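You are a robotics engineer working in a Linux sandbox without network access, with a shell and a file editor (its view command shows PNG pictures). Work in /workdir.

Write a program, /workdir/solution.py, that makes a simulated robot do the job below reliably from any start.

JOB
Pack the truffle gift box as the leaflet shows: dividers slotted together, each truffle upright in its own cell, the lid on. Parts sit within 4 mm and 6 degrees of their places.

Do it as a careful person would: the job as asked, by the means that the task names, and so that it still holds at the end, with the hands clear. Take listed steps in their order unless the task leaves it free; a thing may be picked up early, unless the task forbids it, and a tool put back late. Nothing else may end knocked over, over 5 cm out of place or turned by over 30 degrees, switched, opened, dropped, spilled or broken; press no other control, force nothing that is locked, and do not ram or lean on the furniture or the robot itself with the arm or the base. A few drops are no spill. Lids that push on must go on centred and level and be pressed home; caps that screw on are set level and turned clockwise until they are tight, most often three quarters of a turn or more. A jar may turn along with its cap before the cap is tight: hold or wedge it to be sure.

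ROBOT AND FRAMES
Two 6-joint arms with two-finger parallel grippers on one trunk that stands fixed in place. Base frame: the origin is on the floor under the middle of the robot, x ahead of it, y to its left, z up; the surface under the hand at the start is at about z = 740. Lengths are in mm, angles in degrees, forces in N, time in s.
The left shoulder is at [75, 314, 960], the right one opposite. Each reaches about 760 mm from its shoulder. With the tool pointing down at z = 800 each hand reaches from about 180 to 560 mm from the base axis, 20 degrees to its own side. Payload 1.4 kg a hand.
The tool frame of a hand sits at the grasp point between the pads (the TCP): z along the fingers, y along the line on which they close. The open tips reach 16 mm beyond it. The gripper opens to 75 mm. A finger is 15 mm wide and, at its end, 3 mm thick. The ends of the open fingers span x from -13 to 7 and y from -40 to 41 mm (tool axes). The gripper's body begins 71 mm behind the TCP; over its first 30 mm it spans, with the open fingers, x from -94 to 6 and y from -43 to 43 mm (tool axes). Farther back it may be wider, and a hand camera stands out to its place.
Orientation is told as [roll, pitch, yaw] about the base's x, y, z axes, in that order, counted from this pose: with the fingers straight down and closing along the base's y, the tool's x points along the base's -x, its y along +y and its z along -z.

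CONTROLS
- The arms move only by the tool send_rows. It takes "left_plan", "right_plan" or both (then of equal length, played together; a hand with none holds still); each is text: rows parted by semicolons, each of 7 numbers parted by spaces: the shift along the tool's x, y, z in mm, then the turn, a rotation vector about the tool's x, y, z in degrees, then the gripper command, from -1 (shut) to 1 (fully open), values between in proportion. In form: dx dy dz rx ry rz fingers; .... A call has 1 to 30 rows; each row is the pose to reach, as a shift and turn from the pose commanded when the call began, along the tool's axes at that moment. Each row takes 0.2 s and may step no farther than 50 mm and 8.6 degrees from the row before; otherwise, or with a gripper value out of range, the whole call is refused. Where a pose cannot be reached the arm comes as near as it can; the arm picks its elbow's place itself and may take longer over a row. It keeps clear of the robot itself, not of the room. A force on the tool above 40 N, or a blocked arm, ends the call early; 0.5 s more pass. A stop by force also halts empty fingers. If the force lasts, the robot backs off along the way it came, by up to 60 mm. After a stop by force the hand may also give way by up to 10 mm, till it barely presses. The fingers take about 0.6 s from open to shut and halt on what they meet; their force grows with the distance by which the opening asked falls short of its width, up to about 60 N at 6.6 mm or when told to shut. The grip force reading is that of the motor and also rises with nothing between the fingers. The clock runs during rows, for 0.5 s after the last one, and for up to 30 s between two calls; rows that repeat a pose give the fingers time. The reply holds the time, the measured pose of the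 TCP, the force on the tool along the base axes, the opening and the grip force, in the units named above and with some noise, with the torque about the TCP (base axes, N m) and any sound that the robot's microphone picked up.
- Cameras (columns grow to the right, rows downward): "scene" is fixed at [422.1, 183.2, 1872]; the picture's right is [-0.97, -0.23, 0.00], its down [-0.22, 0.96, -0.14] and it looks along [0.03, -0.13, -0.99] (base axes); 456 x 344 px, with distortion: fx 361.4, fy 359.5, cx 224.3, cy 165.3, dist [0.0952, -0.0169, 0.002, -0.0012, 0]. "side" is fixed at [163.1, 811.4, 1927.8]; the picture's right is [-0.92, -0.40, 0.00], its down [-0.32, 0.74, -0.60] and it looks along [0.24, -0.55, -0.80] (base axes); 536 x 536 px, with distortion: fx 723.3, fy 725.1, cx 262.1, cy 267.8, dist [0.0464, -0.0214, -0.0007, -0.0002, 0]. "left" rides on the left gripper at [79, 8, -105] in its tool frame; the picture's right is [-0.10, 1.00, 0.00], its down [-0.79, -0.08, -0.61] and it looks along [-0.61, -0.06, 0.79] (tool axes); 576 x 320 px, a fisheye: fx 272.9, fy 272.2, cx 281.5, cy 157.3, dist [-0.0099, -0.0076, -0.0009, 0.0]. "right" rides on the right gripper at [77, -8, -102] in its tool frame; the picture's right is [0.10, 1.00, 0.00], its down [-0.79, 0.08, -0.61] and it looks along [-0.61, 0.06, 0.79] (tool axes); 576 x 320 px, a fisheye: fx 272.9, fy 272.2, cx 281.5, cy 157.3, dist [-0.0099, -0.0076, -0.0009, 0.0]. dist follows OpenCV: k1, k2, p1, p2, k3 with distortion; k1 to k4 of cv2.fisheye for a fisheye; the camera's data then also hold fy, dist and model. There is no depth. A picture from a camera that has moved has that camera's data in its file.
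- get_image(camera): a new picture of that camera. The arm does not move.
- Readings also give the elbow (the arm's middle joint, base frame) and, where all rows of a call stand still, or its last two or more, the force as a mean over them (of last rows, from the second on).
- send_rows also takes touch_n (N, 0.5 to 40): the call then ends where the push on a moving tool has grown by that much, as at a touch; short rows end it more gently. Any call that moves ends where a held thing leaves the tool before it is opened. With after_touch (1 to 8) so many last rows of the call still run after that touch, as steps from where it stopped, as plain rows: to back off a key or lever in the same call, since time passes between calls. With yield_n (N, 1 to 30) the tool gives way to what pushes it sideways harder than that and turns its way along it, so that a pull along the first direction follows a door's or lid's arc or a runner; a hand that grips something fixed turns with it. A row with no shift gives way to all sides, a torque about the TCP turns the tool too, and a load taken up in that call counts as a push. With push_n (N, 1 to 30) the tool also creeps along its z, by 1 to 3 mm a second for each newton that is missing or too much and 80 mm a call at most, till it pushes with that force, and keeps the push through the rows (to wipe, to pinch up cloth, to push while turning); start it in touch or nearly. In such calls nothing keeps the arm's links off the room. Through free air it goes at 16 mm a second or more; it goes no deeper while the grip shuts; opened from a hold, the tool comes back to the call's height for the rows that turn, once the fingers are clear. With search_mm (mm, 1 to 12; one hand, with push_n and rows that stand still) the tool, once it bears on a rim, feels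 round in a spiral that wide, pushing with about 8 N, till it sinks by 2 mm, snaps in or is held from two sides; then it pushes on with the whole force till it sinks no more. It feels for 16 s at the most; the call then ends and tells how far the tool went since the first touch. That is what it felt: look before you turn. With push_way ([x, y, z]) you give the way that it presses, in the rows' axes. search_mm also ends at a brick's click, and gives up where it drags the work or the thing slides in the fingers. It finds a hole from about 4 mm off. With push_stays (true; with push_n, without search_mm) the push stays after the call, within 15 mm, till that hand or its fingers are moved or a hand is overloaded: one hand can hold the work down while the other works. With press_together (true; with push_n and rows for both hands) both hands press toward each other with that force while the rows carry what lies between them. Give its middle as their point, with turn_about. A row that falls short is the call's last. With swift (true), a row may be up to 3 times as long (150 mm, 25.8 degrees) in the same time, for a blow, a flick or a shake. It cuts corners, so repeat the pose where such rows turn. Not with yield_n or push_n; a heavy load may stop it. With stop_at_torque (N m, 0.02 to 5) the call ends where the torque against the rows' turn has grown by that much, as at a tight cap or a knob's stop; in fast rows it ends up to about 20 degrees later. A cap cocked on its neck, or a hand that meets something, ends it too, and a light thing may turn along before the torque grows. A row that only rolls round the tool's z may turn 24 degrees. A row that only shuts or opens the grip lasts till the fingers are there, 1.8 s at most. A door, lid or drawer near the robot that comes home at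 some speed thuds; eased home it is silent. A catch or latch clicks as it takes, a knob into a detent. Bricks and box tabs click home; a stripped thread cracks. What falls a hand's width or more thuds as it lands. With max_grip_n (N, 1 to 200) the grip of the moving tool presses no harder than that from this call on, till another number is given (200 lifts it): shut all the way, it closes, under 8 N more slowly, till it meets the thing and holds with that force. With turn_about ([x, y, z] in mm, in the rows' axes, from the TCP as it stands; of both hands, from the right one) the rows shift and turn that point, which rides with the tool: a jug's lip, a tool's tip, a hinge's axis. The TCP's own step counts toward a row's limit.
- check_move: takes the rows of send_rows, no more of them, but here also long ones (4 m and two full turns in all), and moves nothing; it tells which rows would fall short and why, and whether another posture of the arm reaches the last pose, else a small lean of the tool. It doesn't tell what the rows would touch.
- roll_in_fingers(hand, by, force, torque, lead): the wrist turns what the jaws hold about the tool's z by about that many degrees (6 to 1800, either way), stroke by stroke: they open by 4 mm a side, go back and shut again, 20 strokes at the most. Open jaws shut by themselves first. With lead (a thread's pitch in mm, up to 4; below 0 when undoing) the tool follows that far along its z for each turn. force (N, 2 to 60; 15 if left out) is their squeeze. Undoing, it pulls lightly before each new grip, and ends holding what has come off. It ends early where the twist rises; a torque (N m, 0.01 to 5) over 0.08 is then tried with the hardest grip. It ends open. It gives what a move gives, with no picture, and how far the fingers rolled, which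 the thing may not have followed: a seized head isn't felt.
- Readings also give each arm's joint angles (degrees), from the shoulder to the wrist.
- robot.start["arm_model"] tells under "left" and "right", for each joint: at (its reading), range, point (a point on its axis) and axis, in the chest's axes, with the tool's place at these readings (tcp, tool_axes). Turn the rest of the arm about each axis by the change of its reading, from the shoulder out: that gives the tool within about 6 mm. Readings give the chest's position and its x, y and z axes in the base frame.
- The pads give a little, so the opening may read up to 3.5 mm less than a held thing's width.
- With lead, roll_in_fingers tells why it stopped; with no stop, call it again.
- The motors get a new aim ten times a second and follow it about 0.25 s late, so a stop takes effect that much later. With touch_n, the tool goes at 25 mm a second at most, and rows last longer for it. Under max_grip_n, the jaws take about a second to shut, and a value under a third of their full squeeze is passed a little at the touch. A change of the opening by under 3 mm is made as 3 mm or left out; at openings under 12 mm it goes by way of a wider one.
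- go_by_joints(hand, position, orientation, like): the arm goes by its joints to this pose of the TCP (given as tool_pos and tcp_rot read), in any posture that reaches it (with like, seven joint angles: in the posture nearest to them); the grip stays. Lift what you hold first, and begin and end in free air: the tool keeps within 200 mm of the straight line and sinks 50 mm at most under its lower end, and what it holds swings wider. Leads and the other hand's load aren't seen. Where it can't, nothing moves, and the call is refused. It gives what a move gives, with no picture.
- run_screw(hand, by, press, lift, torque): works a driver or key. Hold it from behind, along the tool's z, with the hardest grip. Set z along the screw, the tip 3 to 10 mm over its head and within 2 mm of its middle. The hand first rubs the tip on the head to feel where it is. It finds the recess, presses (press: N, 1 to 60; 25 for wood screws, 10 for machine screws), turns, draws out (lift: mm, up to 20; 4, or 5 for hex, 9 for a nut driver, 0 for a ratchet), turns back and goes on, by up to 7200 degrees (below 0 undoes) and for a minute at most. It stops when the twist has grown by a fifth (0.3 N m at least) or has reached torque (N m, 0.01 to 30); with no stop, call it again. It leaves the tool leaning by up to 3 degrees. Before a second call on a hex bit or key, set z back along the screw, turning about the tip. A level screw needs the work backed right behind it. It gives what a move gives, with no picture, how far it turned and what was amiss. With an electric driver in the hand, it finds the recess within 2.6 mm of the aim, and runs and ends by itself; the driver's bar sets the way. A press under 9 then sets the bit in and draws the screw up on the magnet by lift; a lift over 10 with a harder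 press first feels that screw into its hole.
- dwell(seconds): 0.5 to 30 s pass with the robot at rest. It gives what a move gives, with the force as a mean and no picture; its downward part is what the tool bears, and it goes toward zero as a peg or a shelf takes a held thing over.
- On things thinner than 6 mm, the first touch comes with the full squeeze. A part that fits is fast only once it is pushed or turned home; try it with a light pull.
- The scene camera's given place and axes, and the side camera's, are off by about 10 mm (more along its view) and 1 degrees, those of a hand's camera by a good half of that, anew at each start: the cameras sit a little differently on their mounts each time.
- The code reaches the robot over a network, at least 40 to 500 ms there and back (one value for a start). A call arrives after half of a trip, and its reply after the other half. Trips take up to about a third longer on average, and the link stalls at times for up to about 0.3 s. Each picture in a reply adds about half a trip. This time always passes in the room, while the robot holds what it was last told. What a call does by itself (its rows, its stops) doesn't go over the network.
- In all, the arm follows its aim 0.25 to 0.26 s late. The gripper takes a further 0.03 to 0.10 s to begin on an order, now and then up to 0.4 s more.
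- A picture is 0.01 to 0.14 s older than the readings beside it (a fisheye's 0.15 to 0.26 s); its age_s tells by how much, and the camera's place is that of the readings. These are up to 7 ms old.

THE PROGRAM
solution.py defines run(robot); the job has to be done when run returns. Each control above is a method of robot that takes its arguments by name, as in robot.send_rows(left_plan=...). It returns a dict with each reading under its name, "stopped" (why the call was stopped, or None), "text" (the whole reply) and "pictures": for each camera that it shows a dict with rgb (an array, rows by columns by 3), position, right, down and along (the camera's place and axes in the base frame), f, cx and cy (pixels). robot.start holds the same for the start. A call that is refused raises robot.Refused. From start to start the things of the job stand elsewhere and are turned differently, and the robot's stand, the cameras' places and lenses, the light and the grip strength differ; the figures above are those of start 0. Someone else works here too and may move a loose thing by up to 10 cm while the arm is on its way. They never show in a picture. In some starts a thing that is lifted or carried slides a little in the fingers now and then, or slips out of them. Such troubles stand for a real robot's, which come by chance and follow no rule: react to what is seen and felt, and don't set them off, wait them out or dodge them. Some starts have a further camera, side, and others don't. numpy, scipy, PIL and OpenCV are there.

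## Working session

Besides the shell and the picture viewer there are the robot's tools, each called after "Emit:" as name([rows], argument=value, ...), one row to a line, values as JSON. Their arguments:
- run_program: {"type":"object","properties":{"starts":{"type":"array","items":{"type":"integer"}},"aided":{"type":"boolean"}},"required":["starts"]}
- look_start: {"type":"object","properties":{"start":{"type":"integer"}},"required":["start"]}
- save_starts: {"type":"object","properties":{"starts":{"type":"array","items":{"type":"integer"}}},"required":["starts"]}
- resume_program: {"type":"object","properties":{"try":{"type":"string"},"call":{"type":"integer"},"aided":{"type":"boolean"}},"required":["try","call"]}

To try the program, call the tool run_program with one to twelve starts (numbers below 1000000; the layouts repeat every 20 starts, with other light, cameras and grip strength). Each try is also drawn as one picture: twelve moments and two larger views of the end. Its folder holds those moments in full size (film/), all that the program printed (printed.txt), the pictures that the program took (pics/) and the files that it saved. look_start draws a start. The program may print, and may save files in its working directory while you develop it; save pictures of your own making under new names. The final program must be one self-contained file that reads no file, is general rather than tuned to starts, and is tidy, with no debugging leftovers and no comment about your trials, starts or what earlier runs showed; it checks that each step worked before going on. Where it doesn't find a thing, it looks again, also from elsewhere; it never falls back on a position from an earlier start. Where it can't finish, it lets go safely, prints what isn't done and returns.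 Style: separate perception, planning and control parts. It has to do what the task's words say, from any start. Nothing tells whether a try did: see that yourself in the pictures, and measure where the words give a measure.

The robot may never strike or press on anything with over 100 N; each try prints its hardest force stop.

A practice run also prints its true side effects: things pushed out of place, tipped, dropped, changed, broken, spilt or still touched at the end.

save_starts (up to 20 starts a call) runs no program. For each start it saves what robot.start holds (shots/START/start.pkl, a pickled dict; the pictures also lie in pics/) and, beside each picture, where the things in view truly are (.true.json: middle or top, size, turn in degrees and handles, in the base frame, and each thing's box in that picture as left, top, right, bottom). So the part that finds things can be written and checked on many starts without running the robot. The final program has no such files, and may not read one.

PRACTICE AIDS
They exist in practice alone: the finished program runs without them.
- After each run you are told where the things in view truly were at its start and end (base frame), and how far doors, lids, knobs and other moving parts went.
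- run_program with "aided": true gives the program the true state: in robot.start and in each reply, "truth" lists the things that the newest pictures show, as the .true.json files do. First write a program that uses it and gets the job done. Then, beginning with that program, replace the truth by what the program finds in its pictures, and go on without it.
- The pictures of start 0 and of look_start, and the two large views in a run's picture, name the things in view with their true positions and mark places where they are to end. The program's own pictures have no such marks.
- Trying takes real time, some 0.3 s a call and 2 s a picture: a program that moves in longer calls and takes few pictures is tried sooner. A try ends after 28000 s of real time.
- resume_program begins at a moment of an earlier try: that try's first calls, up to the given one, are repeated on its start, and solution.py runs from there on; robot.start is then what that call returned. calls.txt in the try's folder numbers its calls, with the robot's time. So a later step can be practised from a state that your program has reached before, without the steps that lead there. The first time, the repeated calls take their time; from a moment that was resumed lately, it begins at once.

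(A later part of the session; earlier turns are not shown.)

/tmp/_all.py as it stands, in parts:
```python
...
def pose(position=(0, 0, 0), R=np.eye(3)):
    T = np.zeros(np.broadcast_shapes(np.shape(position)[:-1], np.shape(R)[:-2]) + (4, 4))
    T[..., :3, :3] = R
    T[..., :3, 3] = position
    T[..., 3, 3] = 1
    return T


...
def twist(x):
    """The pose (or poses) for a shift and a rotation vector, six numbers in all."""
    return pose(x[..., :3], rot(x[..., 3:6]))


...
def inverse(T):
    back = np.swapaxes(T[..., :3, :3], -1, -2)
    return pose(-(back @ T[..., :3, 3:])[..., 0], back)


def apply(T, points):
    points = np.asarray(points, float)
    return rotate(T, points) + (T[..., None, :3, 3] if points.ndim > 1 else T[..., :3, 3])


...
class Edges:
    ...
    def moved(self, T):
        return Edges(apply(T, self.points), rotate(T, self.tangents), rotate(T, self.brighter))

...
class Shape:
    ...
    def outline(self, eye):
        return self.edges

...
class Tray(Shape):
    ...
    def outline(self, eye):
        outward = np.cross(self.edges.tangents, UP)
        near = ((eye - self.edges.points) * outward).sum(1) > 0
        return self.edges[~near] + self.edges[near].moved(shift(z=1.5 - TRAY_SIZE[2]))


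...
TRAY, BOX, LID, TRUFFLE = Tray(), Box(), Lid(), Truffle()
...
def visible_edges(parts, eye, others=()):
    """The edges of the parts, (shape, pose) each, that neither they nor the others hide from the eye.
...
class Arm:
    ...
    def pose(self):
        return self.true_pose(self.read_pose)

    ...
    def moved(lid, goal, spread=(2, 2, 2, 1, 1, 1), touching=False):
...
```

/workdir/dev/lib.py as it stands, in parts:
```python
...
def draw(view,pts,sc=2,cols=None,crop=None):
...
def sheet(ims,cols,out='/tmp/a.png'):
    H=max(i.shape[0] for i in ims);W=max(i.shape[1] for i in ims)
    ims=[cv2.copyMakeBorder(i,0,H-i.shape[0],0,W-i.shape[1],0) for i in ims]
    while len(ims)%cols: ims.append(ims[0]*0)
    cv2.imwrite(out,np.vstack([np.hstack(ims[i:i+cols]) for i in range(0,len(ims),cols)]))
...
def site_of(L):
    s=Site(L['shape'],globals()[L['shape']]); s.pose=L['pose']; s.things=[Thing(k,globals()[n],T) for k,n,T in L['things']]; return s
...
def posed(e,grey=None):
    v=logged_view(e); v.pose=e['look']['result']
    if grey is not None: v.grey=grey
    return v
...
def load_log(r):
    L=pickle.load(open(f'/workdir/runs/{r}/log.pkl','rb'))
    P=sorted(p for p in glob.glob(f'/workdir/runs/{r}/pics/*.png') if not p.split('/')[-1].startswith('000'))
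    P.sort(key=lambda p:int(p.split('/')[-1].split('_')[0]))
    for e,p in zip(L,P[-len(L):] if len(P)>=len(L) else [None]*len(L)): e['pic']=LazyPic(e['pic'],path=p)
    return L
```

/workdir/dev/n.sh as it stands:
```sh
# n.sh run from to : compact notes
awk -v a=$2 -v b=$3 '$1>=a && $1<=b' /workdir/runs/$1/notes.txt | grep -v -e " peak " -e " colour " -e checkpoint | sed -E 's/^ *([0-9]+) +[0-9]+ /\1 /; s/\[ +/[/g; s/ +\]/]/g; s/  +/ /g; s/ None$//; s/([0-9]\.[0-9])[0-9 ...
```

View /tmp/a.png

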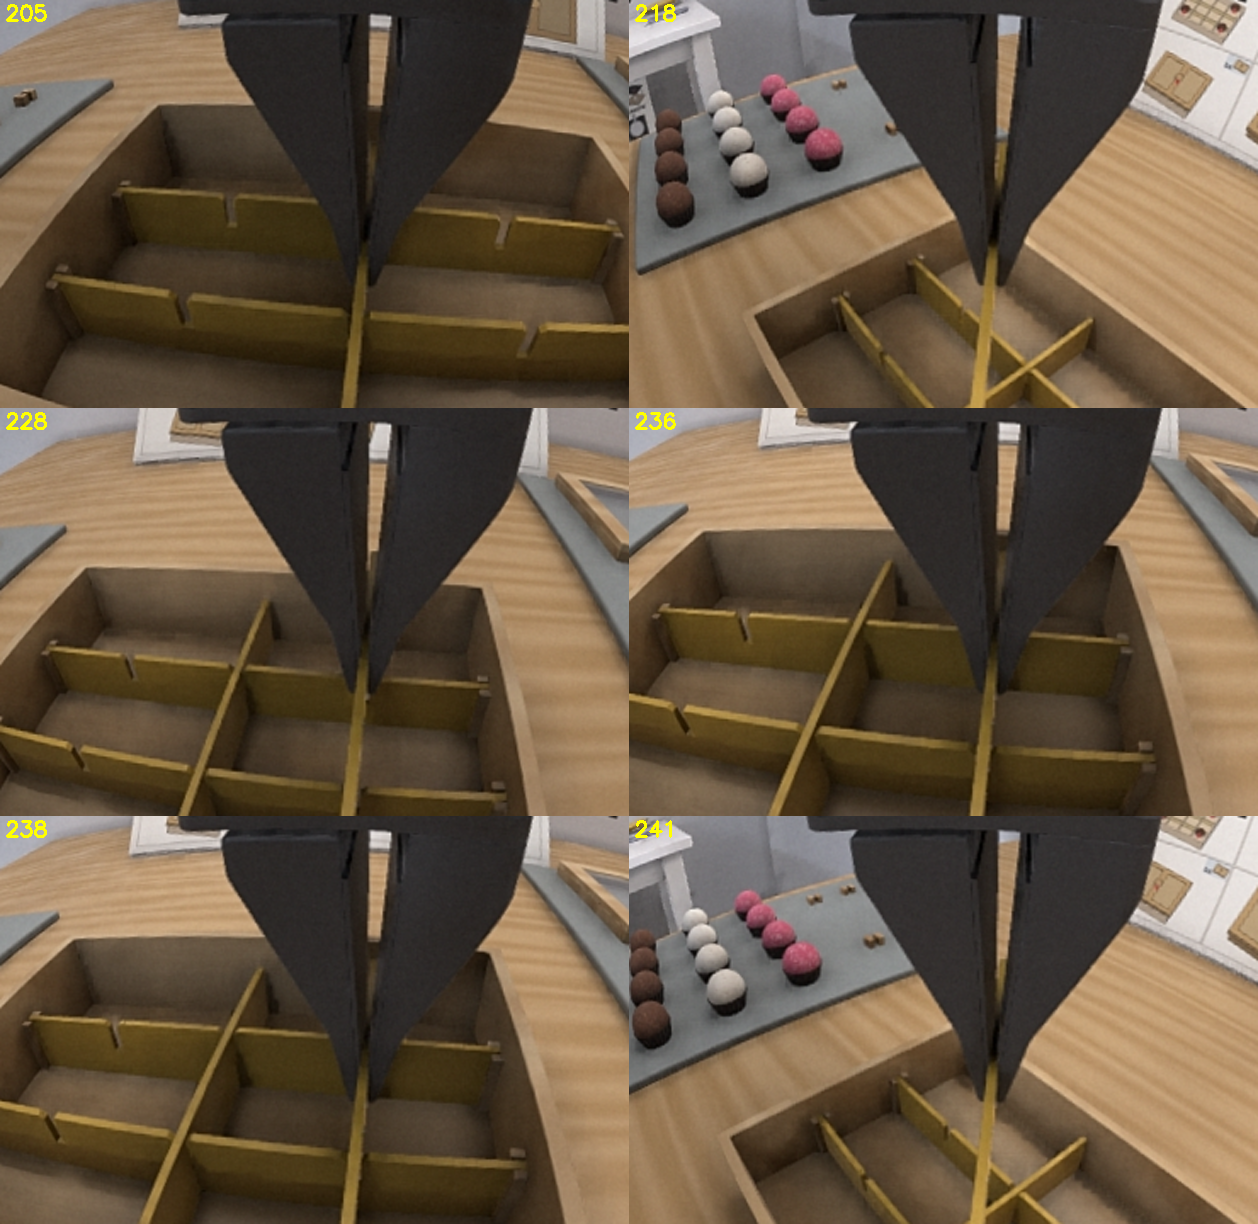

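```bash
cd /workdir; cat > /tmp/v.py <<'E'
import sys; sys.path.insert(0,'dev')
from lib import *
L=load_log('039_start1004')
E={e['n']:e for e in L if e['cam']=='right'}
ims=[]
for n in [205,228,236,238,260,281,301,343]:
    im=E[n]['pic']['rgb'][::-1,::-1,::-1].copy()
    im=cv2.resize(im[110:320,190:410],None,fx=2.2,fy=2.2,interpolation=cv2.INTER_CUBIC)
    im=np.clip(im*1.5,0,255).astype(np.uint8)
    cv2.putText(im,str(n),(5,20),0,0.7,(0,255,255),2)
    ims.append(im)
sheet(ims,3)
E
python /tmp/v.py; sed -n 90,125p src/55_plan.py; grep -n "DIVIDER =" src/25_shapes.py; sed -n 95,204p src/45_eye.py
```

```text
    """How a card is held, in its own frame; the end next to the camera stays in view."""
    return card_grip(np.eye(4), -24) if shape is LONG_DIVIDER else card_grip(np.eye(4), pitch=12)


def card_rest(shape, place):
    """Where a card can be stood askew in the box, to make it level in the fingers."""
    if shape is LONG_DIVIDER:
        return place @ turn(z=24)
    way = 1 if place[:2, 3] @ place[:2, 1] < 1 else -1
    return flat_pose(0, 0, BOX_WALL + CARD_HEIGHT, heading(place) + 45 * way)


def centred(held, point):
    """A thing's pose in the tool frame once the fingers have shut on this point of it."""
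    return shift(y=-apply(held, point)[1]) @ held


def at_height(T, z):
    return shift(z=z - T[2, 3]) @ T


def truffle_grip(cell):
    """How a truffle is held for this cell, in its own frame: the hand leans clear of the walls."""
    u, v = cell[:2, 3]
    corner = abs(u) > CELL and abs(v) > CELL / 2
    return tips_at(Truffle.CENTRE, pitch=20, roll=9 * np.sign(cell[:2, 3] @ cell[:2, 1]) * corner) @ shift(z=2.5)


def clearance(points, parts):
    """How far the points stay above the table and off these parts, (shape, pose) each."""
    gaps = [points[..., 2].min(-1) - TABLE_Z]
    for shape, T in parts:
        local = apply(inverse(T), points)
        gaps += [np.maximum(low - local, local - high).max(-1).min(-1) for low, high in shape.blocks]
    return np.min(gaps, 0)

223:LONG_DIVIDER = Divider(166.0, (-CELL, 0.0, CELL), slots_up=True)
224:SHORT_DIVIDER = Divider(122.0, (-CELL / 2, CELL / 2), slots_up=False)
    def __init__(self, robot, arm):
        self.robot, self.arm = robot, arm
        first = View(robot.start["pictures"][arm.hand])
        self.mount = self.told_mount = inverse(arm.read_pose) @ first.pose
        self.grey = first.grey

    def picture(self):
        view = View(self.robot.get_image(camera=self.arm.hand)["pictures"][self.arm.hand])
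        self.arm.read_pose = view.pose @ inverse(self.told_mount)
        return view

    def fit_mount(self, shots):
        """Finds how the camera sits from pictures of the fingers, (view, opening) each."""
        back = inverse(self.mount)
        fit = Fit([(view, finger_edges(opening), lambda x: twist(x) @ back) for view, opening in shots],
                  (4, 4, 8, 0.6, 0.6, 0.6)).search()
        note("mount", self.arm.hand, fit.support, fit.x)
        if fit.support > 0.7:
            self.mount = inverse(twist(fit.x) @ back)
        return fit.support > 0.7

    def view(self):
        """A picture with the gripper left out, posed in the tool frame."""
        view = self.picture()
        for hull in hand_hulls(self.arm.opening):
            view.hide(apply(inverse(self.mount), hull), 3)
        view.pose = self.mount
        return view

    def look(self, site, spreads=(NEAR, FAR), covers=(), keep=True, least=0.42):
        """Takes a picture and finds the site in it; returns the view, posed in the site's frame, or None.

        covers lists what else hides a part of the site, as (shape, pose in the site's frame).
        A hand that presses on something is bent: then don't keep the corrections.
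        """
        view = self.view()
        hand, back, start, load = self.arm.pose, inverse(self.mount), site.pose, self.arm.load

        def change(x):
            return x[..., 3:] @ np.eye(6)[[2, 3, 4]]

        def placer(x):
            return back @ inverse(displaced(hand, change(x))) @ start @ planar(x)

        def prepared(x, spread):
            camera = inverse(placer(x))
            others = list(covers) + ([(load.shape, camera @ back @ load.held)] if load else [])
            return Fit(site.sights(view, camera[:3, 3], placer, others), np.array(spread)[[0, 0, 1, 2, 3, 3]],
                       x, slack=1.75 if site.shape is TRAY else 1.0)

        best = None
        for spread in spreads:
            x = prepared(np.zeros(6), spread).search(draws=int(np.clip(250 * spread[0], 800, 9000))).x
            fit = prepared(x, spread).refine((3, 2))
            if best is None or fit.support > best.support + 0.03:
                best = fit
            if best.support > 0.7 and np.all(np.abs(best.x) < 2.2 * best.spread):
                break
        note("locate", self.arm.hand, site.name, best.support, best.x, fit=best)
        if best.support < least:
            return None
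        view.pose, view.grey = inverse(placer(best.x)), self.grey
        if keep:
            site.pose = site.last_seen = start @ planar(best.x)
            self.arm.correct(change(best.x))
        return view

    def hand_in(self, view):
        """The tool's pose in the frame that the view is posed in."""
        return view.pose @ inverse(self.mount)

    def in_hand(self, view, shape, guess, spread):
        """The pose of the held thing in the tool frame, or None if it isn't there."""
        start = inverse(self.mount) @ guess
        edges = visible_edges([(shape, np.eye(4))], inverse(start)[:3, 3])
        fit = Fit([(view, edges, lambda x: start @ twist(x))], spread).search(draws=800)
        note("in_hand", fit.support, fit.x, fit=fit)
        return guess @ twist(fit.x) if fit.support > 0.45 else None

    def card_in_hand(self, view, shape, guess):
        """The same for a card, which shows edge on: where its gold ends tells how it lies lengthwise."""
        offsets, width = np.arange(-16, 20, 0.25), 12
        line = apply(inverse(self.mount) @ guess, np.outer(offsets - shape.half, (1, 0, 0)))
        at = view.pixels(line)
        gold = np.convolve(view.golden.colours(at)[:, 0] - DULL, np.ones(width) / width, "same")
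        rise = (np.roll(gold, -width // 2) - np.roll(gold, width // 2)) * view.shows(at)
        end = width + rise[width:-width].argmax()
        note("card", offsets[end], rise[end], np.median(gold[end:]))
        level = np.median(gold[end:])
        if level < 15:
            return None
        return guess @ shift(offsets[end]) if rise[end] > 0.55 * level else guess

    def learn(self, site, sightings):
        """Fits the arm's errors to sightings of the site: (pose read, the site's pose in the tool frame) each."""
        arm, start = self.arm, site.pose

        def misfit(x):
            arm.set_errors(x[:3], x[3:6])
            hands = [arm.true_pose(read) for read, _ in sightings]
            seen = [start @ planar(x[6:]) @ inverse(relative) for _, relative in sightings]
            drift = np.mean([hand[:3, 3] - read[:3, 3] for hand, (read, _) in zip(hands, sightings)], 0)
            return np.concatenate([difference(a, b) / (1, 1, 1.5, 0.3, 0.3, 0.3) for a, b in zip(hands, seen)]
                                  + [x[:3] / 4, drift / (1, 1, 10)])

        x = least_squares(misfit, np.zeros(9), x_scale=(1, 1, 1, 3, 3, 3, 3, 3, 1), ftol=1e-4).x
        worst = np.abs(misfit(x)).max()
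        note("learn", arm.hand, x, float(worst))
        site.pose = start @ planar(x[6:])
        return worst < 4
```

View /tmp/a.png

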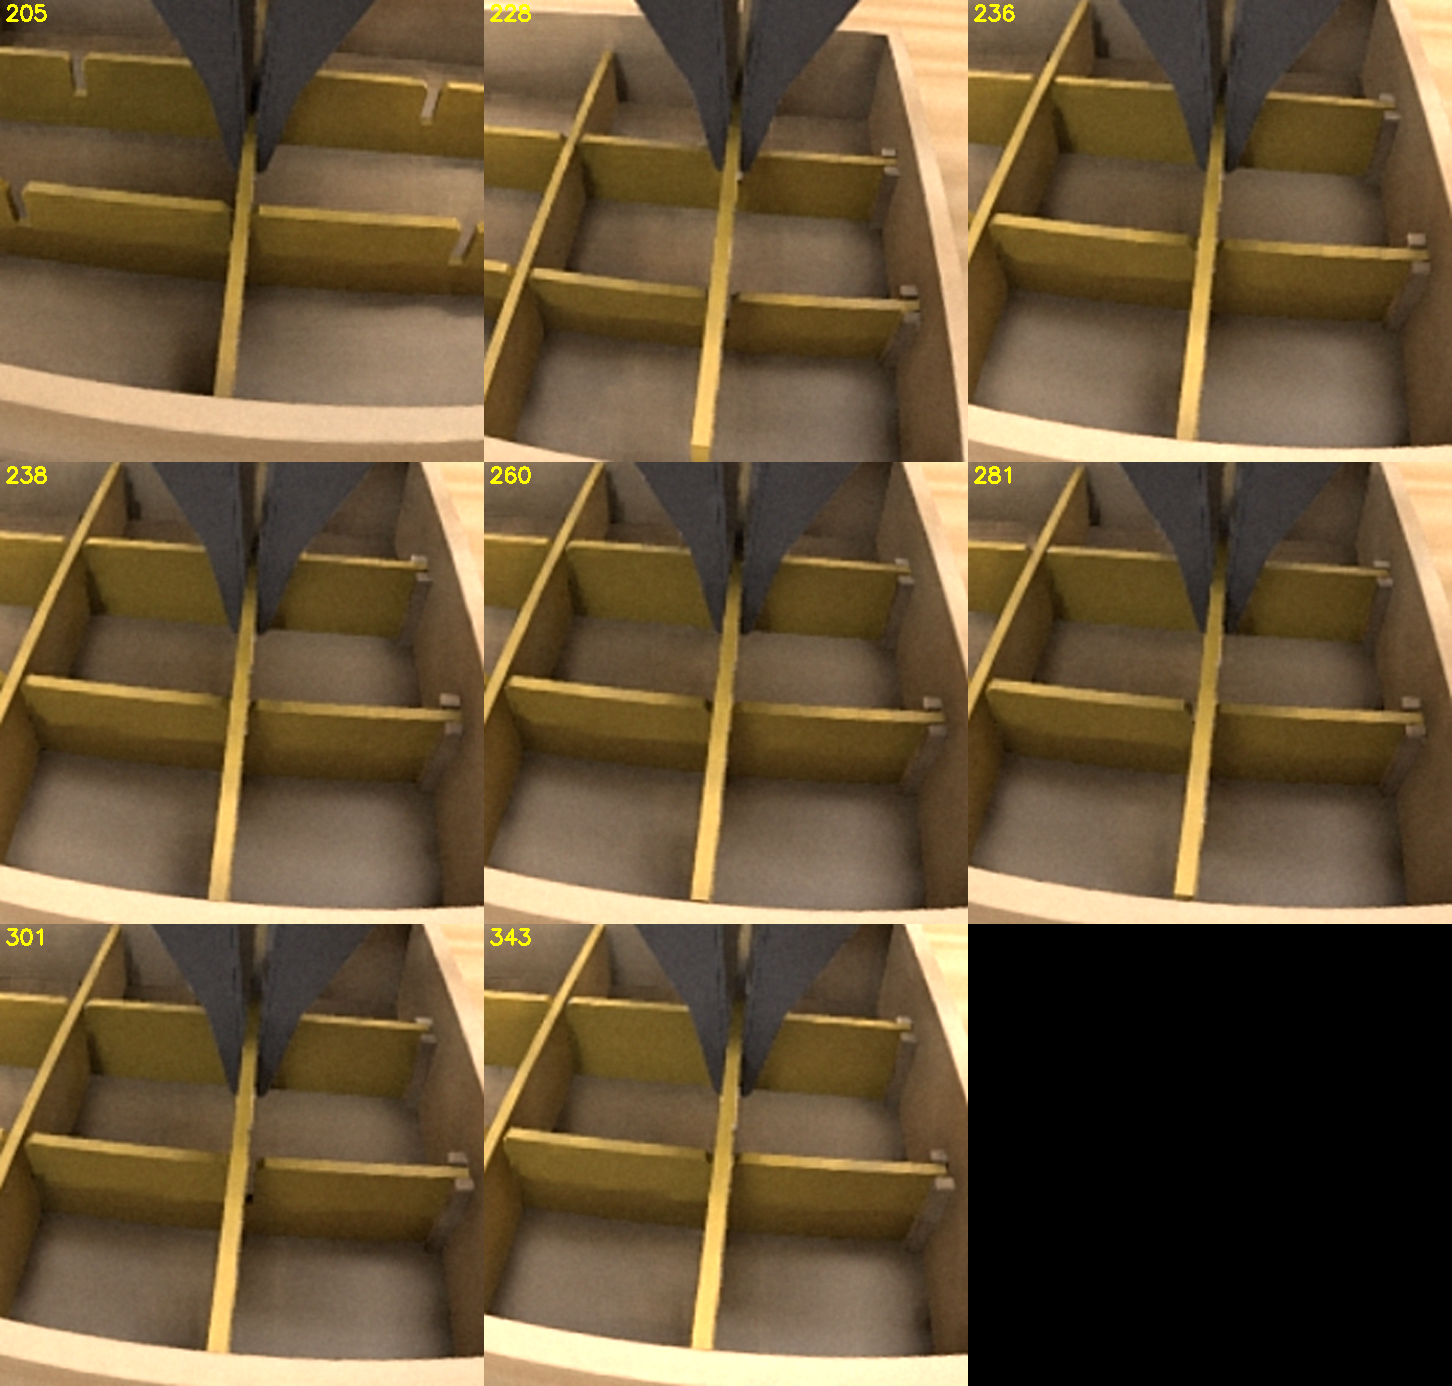

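```bash
cd /workdir; cat > /tmp/st.py <<'E'
import glob,re,numpy as np
def vec(l): return np.array(l[l.index('[')+1:l.index(']')].split(),float)
for r in sorted(glob.glob('runs/03[569]_start*')):
    try: lines=open(r+'/notes.txt').read().split('\n')
    except: continue
    out=[];cur=None
    for l in lines:
        w=l.split()
        if len(w)<3: continue
        if w[2]=='step':
            cur=None
            if 'divider' in l: cur=[l.split()[5][0]]; out.append(cur)
        elif cur is not None and w[2]=='level': cur.append(['L',vec(l)[2],vec(l)[4]])
        elif cur is not None and w[2]=='offset': cur[-1].append(vec(l))
    s=''
    for c in out:
        s+=' | '+c[0]
        for a in c[1:3]:
            if len(a)>3: s+=' z%.1f t%.0f x%+.1f e%.1f;'%(a[1],a[2],sum(v[0]-np.clip(v[0],-1,1) for v in a[3:-1]),a[-1][2])
    print(r[-4:],s)
E
python /tmp/st.py
```

```text
1001  | l z2.7 t-0 x+0.0 e0.0; | l z6.3 t-0 x+0.0 e-0.2; | s z3.2 t0 x-0.6 e0.1; | s z2.6 t0 x+0.0 e-0.0; | s z1.8 t0 x+0.0 e-0.3;
1002  | l z3.1 t-0 x+0.5 e-0.2; | l z4.8 t-0 x+0.1 e0.1; | s z1.7 t1 x+0.6 e0.1; | s z-0.1 t0 x+0.1 e-0.3; | s z2.3 t0 x-0.4 e0.6;
1003  | l z4.7 t-0 x+0.0 e-0.1; | l z2.2 t0 x+0.2 e-0.2; | s z3.2 t0 x+0.0 e0.3; | s z1.7 t-0 x+0.0 e-0.7; | s z0.1 t0 x+0.0 e0.1;
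1008  | l z2.0 t-0 x+0.0 e-0.4; | l z3.3 t-0 x+0.0 e0.4; | s z-1.6 t0 x-0.4 e0.1; | s z4.7 t0 x+0.0 e0.2; | s z2.6 t-0 x+0.0 e-0.8;
1015  | l z3.4 t-0 x+0.0 e-0.1; | l z2.4 t0 x+0.0 e-0.9; | s z-0.8 t0 x+0.0 e0.4; | s z1.4 t0 x+0.3 e0.2; | s z0.7 t-0 x+0.0 e0.2;
1004  | l
1005  | l z2.0 t0 x+0.0 e-0.1; | l z2.4 t-0 x+0.0 e0.1; | s z2.0 t-0 x+0.0 e0.1; | s z2.9 t1 x+0.0 e0.3; | s z0.6 t-0 x+0.5 e0.4;
1006  | l z5.2 t-0 x+0.0 e21.9; z3.7 t0 x+0.0 e-0.3; | l z3.2 t-0 x+0.0 e-0.8; | s z5.8 t1 x-1.8 e0.8; | s z0.2 t-0 x-0.4 e0.9; | s z2.1 t0 x+1.0 e-0.4;
1007  | l z2.4 t-0 x+0.0 e0.1; | l z5.5 t-1 x+0.0 e0.5; | s z4.1 t1 x-0.1 e0.3; | s z2.4 t1 x+0.0 e-0.8; | s z4.6 t0 x+2.3 e-0.1;
1009  | l z4.6 t-0 x+0.0 e-0.8; | l z2.2 t-0 x+0.0 e-3.6; | s z4.2 t0 x+3.2 e-0.1; | s z4.7 t0 x+0.0 e-0.4; | s z0.2 t-0 x+0.0 e0.0;
1010  | l z0.4 t0 x+0.0 e-1.9; | l z4.7 t-0 x+0.0 e-0.1; | s z4.8 t0 x+0.1 e0.1; | s z2.5 t-0 x+0.0 e-0.3; | s z1.1 t-0 x+0.1 e-0.3;
1011  | l z1.4 t-0 x+0.0 e0.1; | l z4.8 t-0 x+0.0 e0.3; | s z2.0 t0 x+0.1 e-0.2; | s z2.6 t0 x+0.0 e-0.6; | s z2.3 t-0 x+0.0 e0.1;
1012  | l z5.6 t-0 x+0.0 e-0.0; | l z2.1 t0 x+0.0 e-0.9; | s z3.3 t0 x+0.0 e-0.4; | s z-0.7 t0 x+0.3 e-0.4; | s z1.5 t-0 x+0.1 e-0.3;
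1013  | l z4.4 t-0 x+0.0 e0.1; | l z3.7 t-1 x+0.0 e0.2; | s z2.6 t1 x-0.1 e-0.2; | s z0.2 t0 x-0.1 e1.1; | s z-0.2 t0 x+0.0 e0.4;
1014  | l z3.7 t0 x+0.0 e0.9; | l z2.9 t-0 x+0.0 e-0.6; | s z3.3 t0 x+0.1 e-0.7; | s z2.8 t-0 x+0.0 e0.0; | s z1.7 t0 x+0.4 e0.2;
1016  | l z2.7 t-0 x+0.0 e-1.0; | l z3.9 t0 x+0.0 e0.9; | s z2.4 t2 x+0.0 e0.1; | s z2.3 t1 x+0.0 e0.1; | s z1.6 t0 x+1.5 e0.3;
1017  | l z1.2 t-0 x+0.0 e-0.1; | l z2.3 t-0 x+0.0 e-0.2; | s z2.2 t0 x+3.3 e0.4; | s z4.4 t0 x+0.0 e0.2; | s z1.4 t-0 x+0.5 e1.4;
1004  | l z3.3 t-0 x+0.1 e20.9; z1.8 t-0 x+0.0 e-0.0; | l z2.4 t-0 x+0.0 e-0.1; | s z3.6 t-0 x+4.2 e0.3; | s z5.7 t0 x+8.9 e6.4; z2.6 t0 x+0.3 e9.6;
1009  | l z0.7 t0 x+0.0 e0.1; | l z5.6 t-0 x+0.0 e1.1; | s z-0.4 t0 x+0.0 e0.3; | s z2.2 t0 x+4.9 e-0.3; | s z0.8 t0 x+6.0 e0.2;
3000  | l z0.4 t-0 x+0.0 e0.6; | l z1.8 t-0 x+0.0 e0.4; | s z2.1 t1 x+0.4 e-0.2; | s z2.2 t1 x+0.3 e0.1; | s z0.6 t0 x+0.0 e-0.0;
3004  | l z1.8 t0 x+0.0 e0.5; | l z3.0 t-0 x+0.0 e0.5; | s z2.6 t0 x-0.1 e0.0; | s z-0.9 t0 x+0.0 e0.2; | s z1.9 t0 x+0.0 e0.5;
3013  | l z2.4 t-0 x+0.0 e-0.2; | l z3.0 t-0 x+0.0 e0.5; | s z2.9 t1 x+0.0 e0.2; | s z2.4 t0 x-0.0 e-0.2; | s z3.0 t-0 x+0.1 e0.6;
3102  | l z2.9 t-0 x+0.0 e-0.6; | l z2.2 t-0 x+0.0 e-0.1; | s z2.0 t1 x-0.2 e-0.0; | s z1.8 t0 x+0.0 e-1.1; | s z2.1 t-0 x+0.0 e0.0;
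3109  | l z1.6 t-0 x+0.0 e0.3; | l z4.3 t-0 x+0.0 e0.2; | s z0.4 t0 x+0.0 e-0.2; | s z1.1 t-0 x-0.6 e0.7; | s z2.0 t0 x-0.2 e0.7;
3110  | l z2.9 t-0 x+0.0 e-0.5; | l z4.9 t-0 x+0.0 e-0.2; | s z3.1 t0 x-0.2 e-0.1; | s z5.5 t-0 x+0.1 e-0.1; | s z5.1 t0 x+0.0 e-0.1;
```

```bash
cd /workdir; sh dev/n.sh 039_start1004 172 177 150 | grep -e fit -e locate; sh dev/n.sh 039_start1004 208 212 150 | grep -e fit -e locate; sed -n 1,92p src/45_eye.py; cat > /tmp/v.py <<'E'
import sys; sys.path.insert(0,'dev')
from lib import *
L=load_log('039_start1004')
E={e['n']:e for e in L if e['cam']=='right'}
ims=[]
for n in [174,176,209,211]:
    e=E[n]; v=posed(e); s=site_of(e['look'])
    pts=[t.shape.outline(apply(inverse(t.place),v.pose[:3,3])).moved(t.place).points for t in s.things]+[TRAY.outline(v.pose[:3,3]).points]
    im=draw(v,pts,sc=1.3)
    cv2.putText(im,str(n),(5,20),0,0.7,(0,255,255),2)
    ims.append(im)
sheet(ims,2)
E
python /tmp/v.py
```

```text
172 locate right right tray 0.9 [-0.3 0.2 -0.1 0.2 0.1 -0.4]
172 fit short divider 0.7 [-0.2 -0.3 0.0 -0.9]
172 fit short divider 0.8 [-0.2 -0.5 0.1 0.9]
172 fit short divider 0.9 [1.0 -0.4 0.2 1.6]
174 locate right right tray 0.9 [-0. 5.6 0.5 0.9 -0.2 -0.2]
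174 fit short divider 0.9 [0.5 0.3 -0.4 -0.0]
176 locate right right tray 0.9 [-0.8 3.2 0.0 1.5 0.0 0.1]
176 fit short divider 0.9 [-0.6 -0.2 -0.1 -0.2]
209 locate right right tray 0.9 [-1.3 5.8 -0.2 3.7 0.1 -0.1]
209 fit short divider 0.9 [-2.2 -1.5 -0.3 -1.9]
211 locate right right tray 0.9 [-0.8 -1.7 -0.1 -1.3 0.0 0.3]
211 fit short divider 0.9 [1.3 -0.0 0.1 -0.2]


class Thing:
    """A loose part; place is its pose on the site where it stands, held that in the tool frame."""

    def __init__(self, kind, shape, place):
        self.kind, self.shape, self.place = kind, shape, place
        self.held = self.source = None


class Site:
    """A tray, the box or the lid, with the things that stand on or in it."""

    def __init__(self, name, shape):
        self.name, self.shape, self.things = name, shape, []
        self.pose = self.last_seen = self.home = None
        self.surveys = 0

    def take_hint(self, found):
        """Takes a rough new pose, unless it only confirms the old one or lies farther off than anything gets pushed."""
        if self.pose is None:
            self.pose = found
        elif self.shape is not LID and self.last_seen is not None and apart(self.last_seen, found) > 160:
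            return
        elif apart(self.pose, found) > 25 or abs(wrap(heading(self.pose) - heading(found), 180)) > 6:
            self.pose = facing(found, heading(self.pose))

    def distance(self, thing):
        """How far ahead of the robot the thing stands."""
        return (self.pose @ thing.place)[0, 3]

    def parts(self, without=None):
        return [(thing.shape, thing.place) for thing in self.things if thing is not without]

    @property
    def truffles(self):
        return [thing for thing in self.things if isinstance(thing.shape, Truffle)]

    def hides(self, points, eye, without=None):
        return np.any([shape.hides(apply(inverse(T), points), apply(inverse(T), eye))
                       for shape, T in [(self.shape, np.eye(4))] + self.parts(without)], 0)

    def sights(self, view, eye, placer, others):
        """The edges by which the site is found. Loose cards only hide others: their places are less sure."""
        parts, sights = [(self.shape, np.eye(4))] + self.parts(), []
        for channel in {view.suited_to(shape): None for shape, _ in parts if not isinstance(shape, Divider)}:
            own = [part for part in parts if view.suited_to(part[0]) is channel]
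            rest = [part for part in parts if view.suited_to(part[0]) is not channel]
            sights.append((channel, visible_edges(own, eye, rest + list(others)), placer))
        return sights

    def align(self, view):
        """Corrects the view's pose by all that is listed on the site."""
        back = inverse(view.pose)
        sights = self.sights(view, view.pose[:3, 3], lambda x: back @ twist(x), [])
        fit = Fit(sights, (3, 3, 2.5, 0.5, 0.5, 1), slack=1.75).search(draws=1000)
        note("align", fit.support, fit.x)
        view.pose = inverse(back @ twist(fit.x))

    def fit(self, thing, views, spread=(2, 2, 1)):
        """Fits the thing's place to the views; returns how much of its outline they confirm.

        The spread is (along, across, turn). A card may also lean; its top is what counts.
        """
        others = self.parts(thing) + [(self.shape, np.eye(4))]
        top, free = shift(z=CARD_HEIGHT - 4), np.eye(6)[[0, 1, 5, 3]]
        spread = np.array([*spread, 2.0]) * ((1, 1, 0.001, 0.001) if isinstance(thing.shape, Truffle) else 1)

        def placed(x):
            return thing.place @ top @ twist(x @ free) @ inverse(top)

        def prepared(x):
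            T = placed(x)
            sights = [(view.suited_to(thing.shape),
                       visible_edges([(thing.shape, T)], view.pose[:3, 3], others).moved(inverse(T)),
                       lambda x, back=inverse(view.pose): back @ placed(x)) for view in views]
            return Fit(sights, spread, x, slack=1.3)

        fit = prepared(np.zeros(4))
        fit = fit.search(draws=600, finalists=3) if max(spread) > 2 else fit.refine((4, 3))
        fit = prepared(fit.x).refine((3, 2))
        note("fit", thing.kind, fit.support, fit.x, fit=fit if len(views) == 1 else None)
        if fit.support > 0.4:
            thing.place = thing.place @ planar(fit.x)
        return fit.support


# How far a look may correct (the site's shift, its turn, the hand's height, its lean).
NEAR, FAR, UNKNOWN = (4, 1.5, 2.5, 0.7), (35, 10, 4, 1), (18, 4, 5, 3.5)


class Eye:
```

View /tmp/a.png

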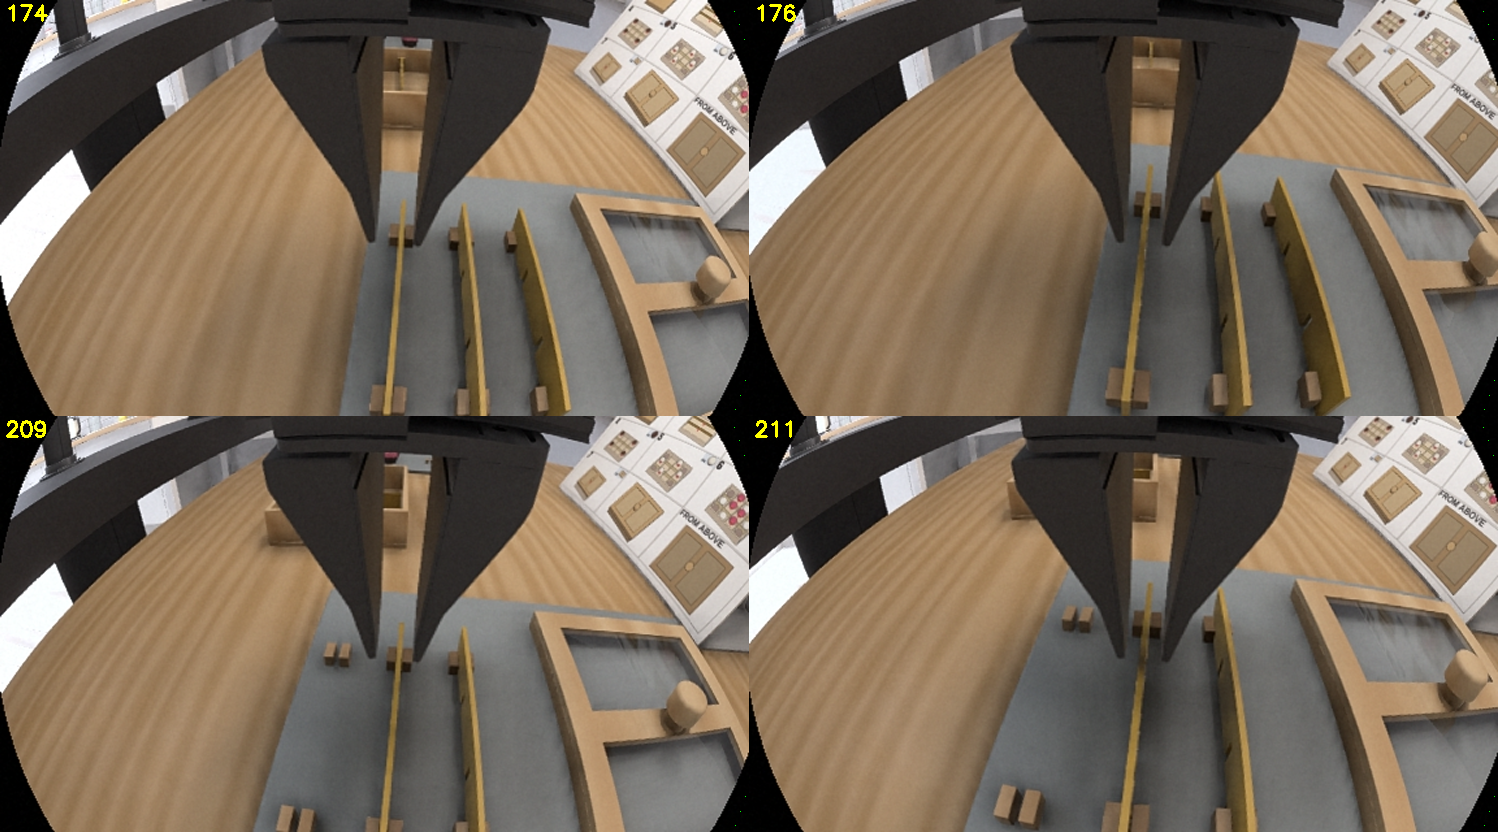

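```bash
cd /workdir; cat runs/039_start3109/printed.txt; n=$(grep -n "step put the lid" runs/039_start3109/notes.txt | head -1 | cut -d: -f1); c=$(sed -n ${n}p runs/039_start3109/notes.txt | awk '{print $1}'); sh dev/n.sh 039_start3109 $c 900 170 | head -90
```

```text
Trouble (put the lid on): the right hand came down on something
Trouble (put the lid on): the right arm doesn't get there
Trouble (put the lid on): the right arm doesn't get there
Trouble (put the lid on): the right arm doesn't get there
Trouble (put the lid on): the right arm doesn't get there
Not done from put the lid on 1
509 locate left box 0.7 [1.8 -0.4 0.0 -2.1 0.0 -0.1]
509 fit carob 0.7 [0.2 0.5 -0. 0.]
509 flavour carob 0.8 [119.1 0. 0. 0. 0.3 22.4 0.7]
509 fit carob 0.7 [0.4 0.3 0. 0.]
509 flavour carob 0.9 [135.0 0. 0. 0.8 4.6 6.6 0.]
509 fit carob 0.7 [-0. 0.7 -0. 0.]
509 flavour carob 0.8 [62.6 0. 0. 1.0 2.2 9.4 0.9]
509 fit carob 0.7 [0.0 -0.7 0. -0.]
509 flavour carob 0.8 [129.0 0. 0. 0.7 5.7 17.9 0.]
509 fit coconut 0.7 [0.2 0.1 0. -0.]
509 flavour coconut 0.9 [0. 125.8 0. 8.8 10.5 4.9 0.]
509 fit coconut 0.8 [0.5 0.1 0. -0.]
509 flavour coconut 0.9 [0. 133.7 0. 8.5 13.6 1.5 0.]
509 fit coconut 0.8 [0.1 0.0 0. 0.]
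509 flavour coconut 0.8 [0. 124.8 0. 9.8 7.2 8.6 0.]
509 fit coconut 0.7 [-0.0 -0.1 0. 0.]
509 flavour coconut 0.8 [0. 121.8 0. 0.8 30.3 1.1 0.]
509 fit raspberry 0.7 [0.2 0.1 0. -0.]
509 flavour raspberry 0.9 [4.6 0. 144.5 0. 0. 5.4 0.3]
509 fit raspberry 0.6 [-0.0 -0. 0. -0.]
509 flavour raspberry 0.9 [1.0 0. 142.5 0. 0. 4.1 0.]
509 fit raspberry 0.6 [0.0 0.2 0. 0.]
509 flavour raspberry 0.9 [2.2 0. 92.4 0. 0. 2.5 0.]
509 fit raspberry 0.7 [-0.1 0.6 0. 0.]
509 flavour raspberry 0.9 [7.2 0. 125.0 0. 0.3 1.2 0.]
509 inspect -0.8,-0.1 -0.8,-0.3 -0.8,+0.5 -1.8,+1.4 +0.5,-0.7 +1.2,+0.3 +0.2,+1.3 -0.7,+1.3 -0.7,+1.5 +0.4,+0.1 -1.2,-1.0 -1.8,-1.3
509 step put the lid on
510 move left [282.5 311.0 870.8] [2.5 1.0 0.8 0.3 -0.0 0.1] [2.3 0.7 -0.3] 74.70
511 move right [587.8 -281.1 855.4] [1.8 -2.9 5.6 0.0 -0.5 -0.0] [-1.6 0.3 1.3] 75.00
512 locate right lid 0.9 [-14.5 -23.7 -0.0 6.2 0.7 -0.5]
513 move right [638.3 -258.6 817.5] [-0.6 2.0 -0.7 0.0 0.1 0.3] [-7.4 -0.6 0.1] 48.00
514 locate right lid 0.9 [0.7 -0.9 -0.2 -0.2 0.1 0.3]
515 move right [636.7 -258.5 802.6] [-3.2 1.3 -0.8 0.3 0.7 0.4] [1.8 -1. 0.8] 48.00
516 move right [637.9 -258.8 781.1] [-2. 1.0 -2.2 0.1 0.2 0.1] [-7.3 -0.9 1.3] 48.00
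517 move right [641.1 -258.8 782.8] [1.1 1.0 -0.3 0.2 -0.2 0.1] [-7. -0.5 1.] 48.00
518 move right [640.1 -260.0 782.2] [0.2 -0.1 -1.0 -0.3 -0.0 -0.1] [1.1 -0.5 1.3] 48.00
519 locate right lid 0.9 [0.2 0.2 0.0 -0.1 -0.0 -0.0]
519 knob [-0.2 -0.3 -1.5 -0.1 0.3 -0.0]
520 move right [639.5 -260.1 782.0] [-0.5 -0.2 -0.7 0.1 0.1 -0.2] [1.1 -0.2 0.1] 22.70
521 move right [508.1 -258.2 878.8] [-1.8 1.7 -4.1 0.1 0.8 0.1] [4.8 0.4 -0.5] 22.70
522 move left [407.5 195.0 866.6] [0.2 -0. 1.6 0.0 0.0 0.2] [-2.6 -0.3 0.4] 74.70
523 locate left box 0.7 [-2.5 -1.3 0.2 4.7 -0.4 0.0]
524 locate left box 0.7 [0.0 -0.0 -0.0 0.3 0.0 0.0]
525 move right [415.8 13.3 827.9] [2.9 0.9 -0.8 -0.1 0.0 -0.3] [-1.6 -0.2 1.1] 22.70
526 locate left box 0.7 [0.0 0.2 0.2 -0.0 0.0 0.0]
526 in_hand 0.6 [-7.0 -1.3 10.2 -0.8 1.3 -0.7]
526 lid [7.0 1.3 65.2 -2.0 -1.2 179.2] [] []
527 move right [415.1 18.2 808.2] [0.8 -1.4 2.3 -0.7 -0.2 -0.3] [-3.1 -3.1 6.2] 22.70
528 move right [415.6 17.7 807.6] [1.3 -2.0 1.8 -0.3 -0.4 -0.2] [0.1 0.9 9.8] 22.70
529 move right [414.7 19.2 807.5] [0.4 -0.5 1.7 -0.3 -0.4 -0.0] [-0.2 0.1 11.6] 22.70
530 move right [415.0 19.1 807.3] [0.7 -0.6 1.5 -0.3 -0.4 -0.1] [-3.9 -3.6 9.] 22.70
531 locate left box 0.6 [-0.0 0.2 -0.0 -0.0 0.0 0.0]
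531 in_hand 0.6 [-1.4 -0.5 3.2 0.8 -0.3 -0.1]
531 lid [2.2 1.4 47.8 -0.0 0.6 179.7] [] []
532 move right [414.4 19.3 806.5] [1.3 -1.9 3.9 -0.0 0.4 -0.1] [-2.6 -2.5 15.7] 22.70
532 TROUBLE put the lid on the right hand came down on something
533 move left [280.5 309.3 867.8] [0.5 -0.5 -2.1 -0.5 -0.1 -0.1] [-0.2 -0.4 -0.4] 74.70
534 move right [281.9 -308.9 860.9] [1.9 1.0 -9.1 0.3 0.2 -0.0] [2.5 -0.4 -1.2] 22.70
539 move left [370.5 75.1 851.6] [-3.2 0.3 1.5 0.1 0.2 0.2] [-2.4 2.1 0.7] 74.70
540 locate left box 0.8 [15.0 -22.3 -1.4 -2.1 0.3 0.0]
541 move left [282.4 309.3 869.6] [2.4 -0.7 -0.2 0.1 -0.3 -0.0] [-0.9 0.6 -1.1] 74.70
542 move left [405.5 195.9 866.4] [-2.2 -0.2 1.3 0.0 0.2 0.1] [-3.9 1. -1.] 74.70
543 locate left box 0.7 [-1.2 -2.0 -0.0 1.8 -0.4 -0.3]
544 move right [409.6 13.4 833.3] [-3.2 1.4 4.6 0.5 0.4 0.4] [-0.9 -1.2 0.5] 22.70
545 locate left box 0.7 [0.0 0.0 0.0 -0.0 0.0 0.0]
545 in_hand 0.5 [-2.7 3.1 -19.8 0.4 -6.2 0.3]
545 lid [2.7 -3.1 35.1 -9.8 -0.6 -179.3] [] []
546 move right [411.2 23.7 842.1] [-0.7 1.0 1.8 0.4 0.2 0.4] [-2. -3. -0.1] 22.70
547 move right [411.6 23.1 841.0] [-0.3 0.4 0.6 -0.0 0.0 0.1] [1.1 1.3 -0.5] 22.70
548 move right [411.5 23.0 840.8] [-0.4 0.3 0.4 -0.0 0.0 0.1] [-0.2 -1.3 -0.1] 22.70
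549 move right [411.0 21.6 840.0] [-0.8 -1.0 -0.3 -0.2 0.2 0.0] [0.8 0.5 0.6] 22.70
550 locate left box 0.8 [-0.0 0.2 0.1 -0.0 0.0 0.0]
550 in_hand 0.4 [-2.5 -1. 0.7 -0.7 -0.7 -0.6]
550 lid [3.8 -0.1 43.4 0.9 -0.7 179.4] [] []
551 move right [411.8 26.3 839.5] [0.5 0.2 0.1 0.5 -0.3 -0.2] [-3.3 -4.1 -1.1] 22.70
552 move right [411.5 26.2 839.5] [0.2 0.1 0.1 0.4 -0.3 -0.2] [-2.7 -4. 0.2] 22.70
553 move right [412.0 26.4 839.6] [0.7 0.3 0.0 0.0 0.0 -0.2] [0.1 0.7 0.1] 22.70
554 move right [412.1 26.5 839.2] [0.8 0.4 -0.3 0.0 0.1 -0.2] [-0.7 -0.6 0.9] 22.70
555 locate left box 0.9 [-0.0 0.0 0.0 -0.0 0.0 0.0]
555 in_hand 0.5 [-1.4 -0.0 5.0 -0.1 -0.4 0.2]
555 lid [0.9 0.7 47.6 -0.8 0.1 -179.9] [] []
556 move right [410.3 27.3 833.9] [-1.1 -0.5 -0.5 -0.2 0.0 0.2] [-2. -2.3 0.3] 22.70
557 move right [411.7 28.9 834.4] [0.2 1.0 0.0 -0.0 -0.1 0.2] [-3.1 -4. -1.] 22.70
558 move right [412.7 27.9 835.0] [1.3 0.0 0.6 0. -0.1 -0.] [-2.1 -3.3 -0.8] 22.70
559 move right [411.0 27.3 833.8] [-0.3 -0.5 -0.6 -0.1 0.0 -0.1] [1.5 2.1 0.] 22.70
560 locate left box 0.9 [-0.0 -0.1 -0.0 -0.0 0.0 0.0]
560 in_hand 0.4 [-1.4 0.8 1.0 -0.6 -2.3 0.3]
560 lid [2.1 -1.3 43.5 -3.3 0.8 -179.6] [] []
561 move right [411.7 31.1 832.8] [-0.9 -0.3 0.1 0.0 0.0 0.1] [-3.3 -5.5 -1.] 22.70
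562 move right [412.6 31.4 832.8] [-0.0 -0.0 0.1 0.0 0.0 0.0] [-3.3 -3.7 -1.4] 22.70
```

View /workdir/runs/039_start3109/film.png

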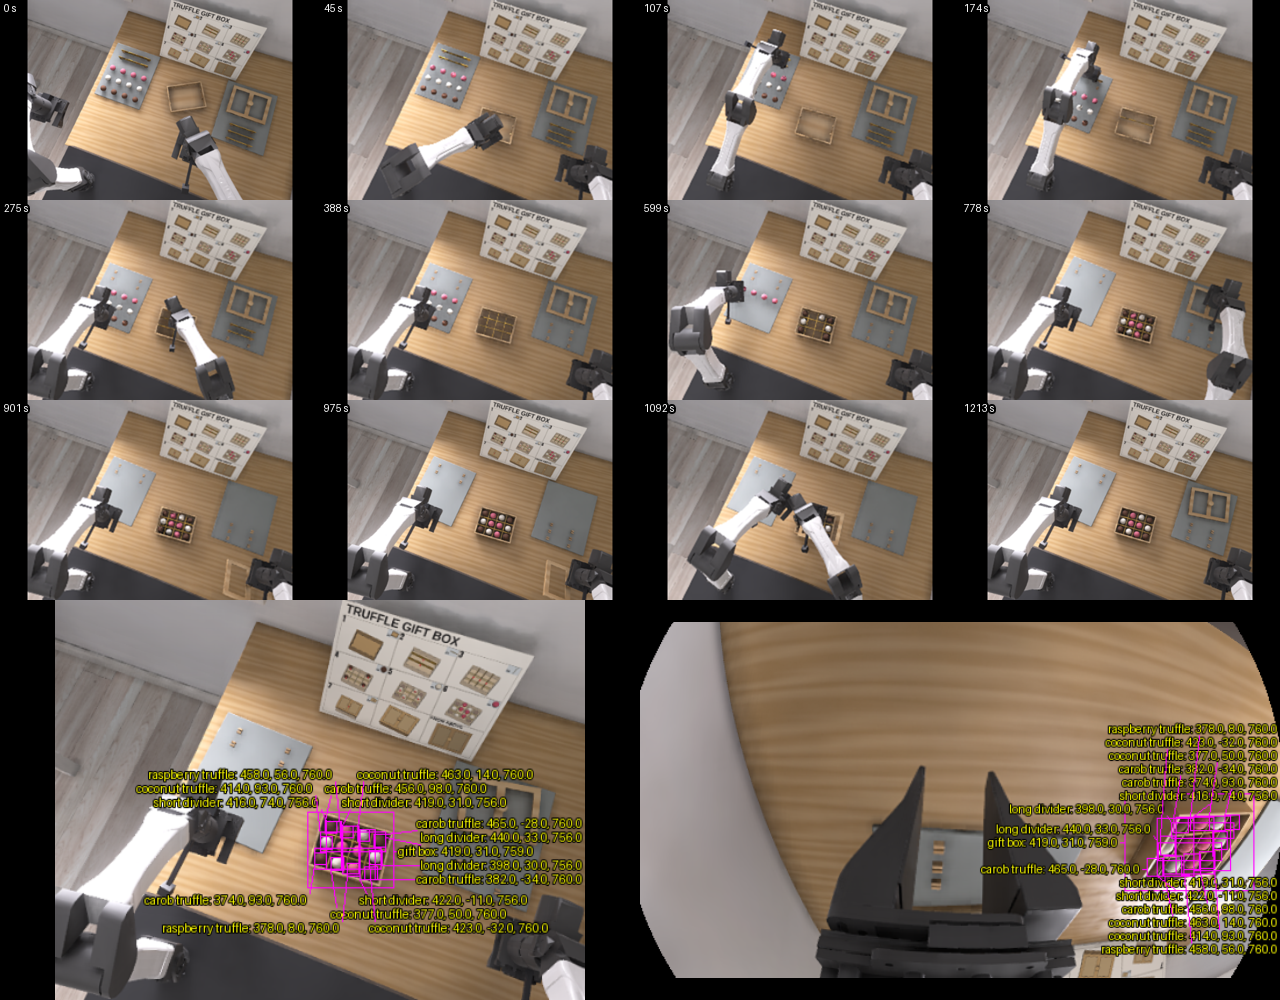

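```bash
cd /workdir; cat > /tmp/v.py <<'E'
import sys; sys.path.insert(0,'dev')
from lib import *
L=load_log('039_start3109')
E={e['n']:e for e in L if e['cam']=='left'}
print([k for k in E if k>520][:12], E[526].keys(), E[526]['look'].keys())
ims=[]
for n in [526,531,545,550]:
    e=E[n]; v=posed(e)
    l=[x for x in open('runs/039_start3109/notes.txt') if x.split()[0]==str(n) and ' lid [' in x and 'locate' not in x][0]
    T=twist(np.array(l[l.index('[')+1:l.index(']')].split(),float))
    pts=[visible_edges([(LID,T)],v.pose[:3,3]).points, visible_edges([(BOX,np.eye(4))],v.pose[:3,3],[(LID,T)]).points]
    for P in ([np.zeros((0,3))+0],pts):
        im=draw(v,P,sc=2.4,crop=(300,40,576,280))
        cv2.putText(im,str(n),(5,20),0,0.7,(0,255,255),2)
        ims.append(im)
sheet(ims[:6],2)
E
python /tmp/v.py
```

```text
[523, 524, 526, 531, 540, 543, 545, 550, 555, 560, 563, 565] dict_keys(['n', 'cam', 'pic', 'truth', 'read', 'state', 'look']) dict_keys(['shape', 'pose', 'things', 'held', 'covers', 'spreads', 'result'])
```

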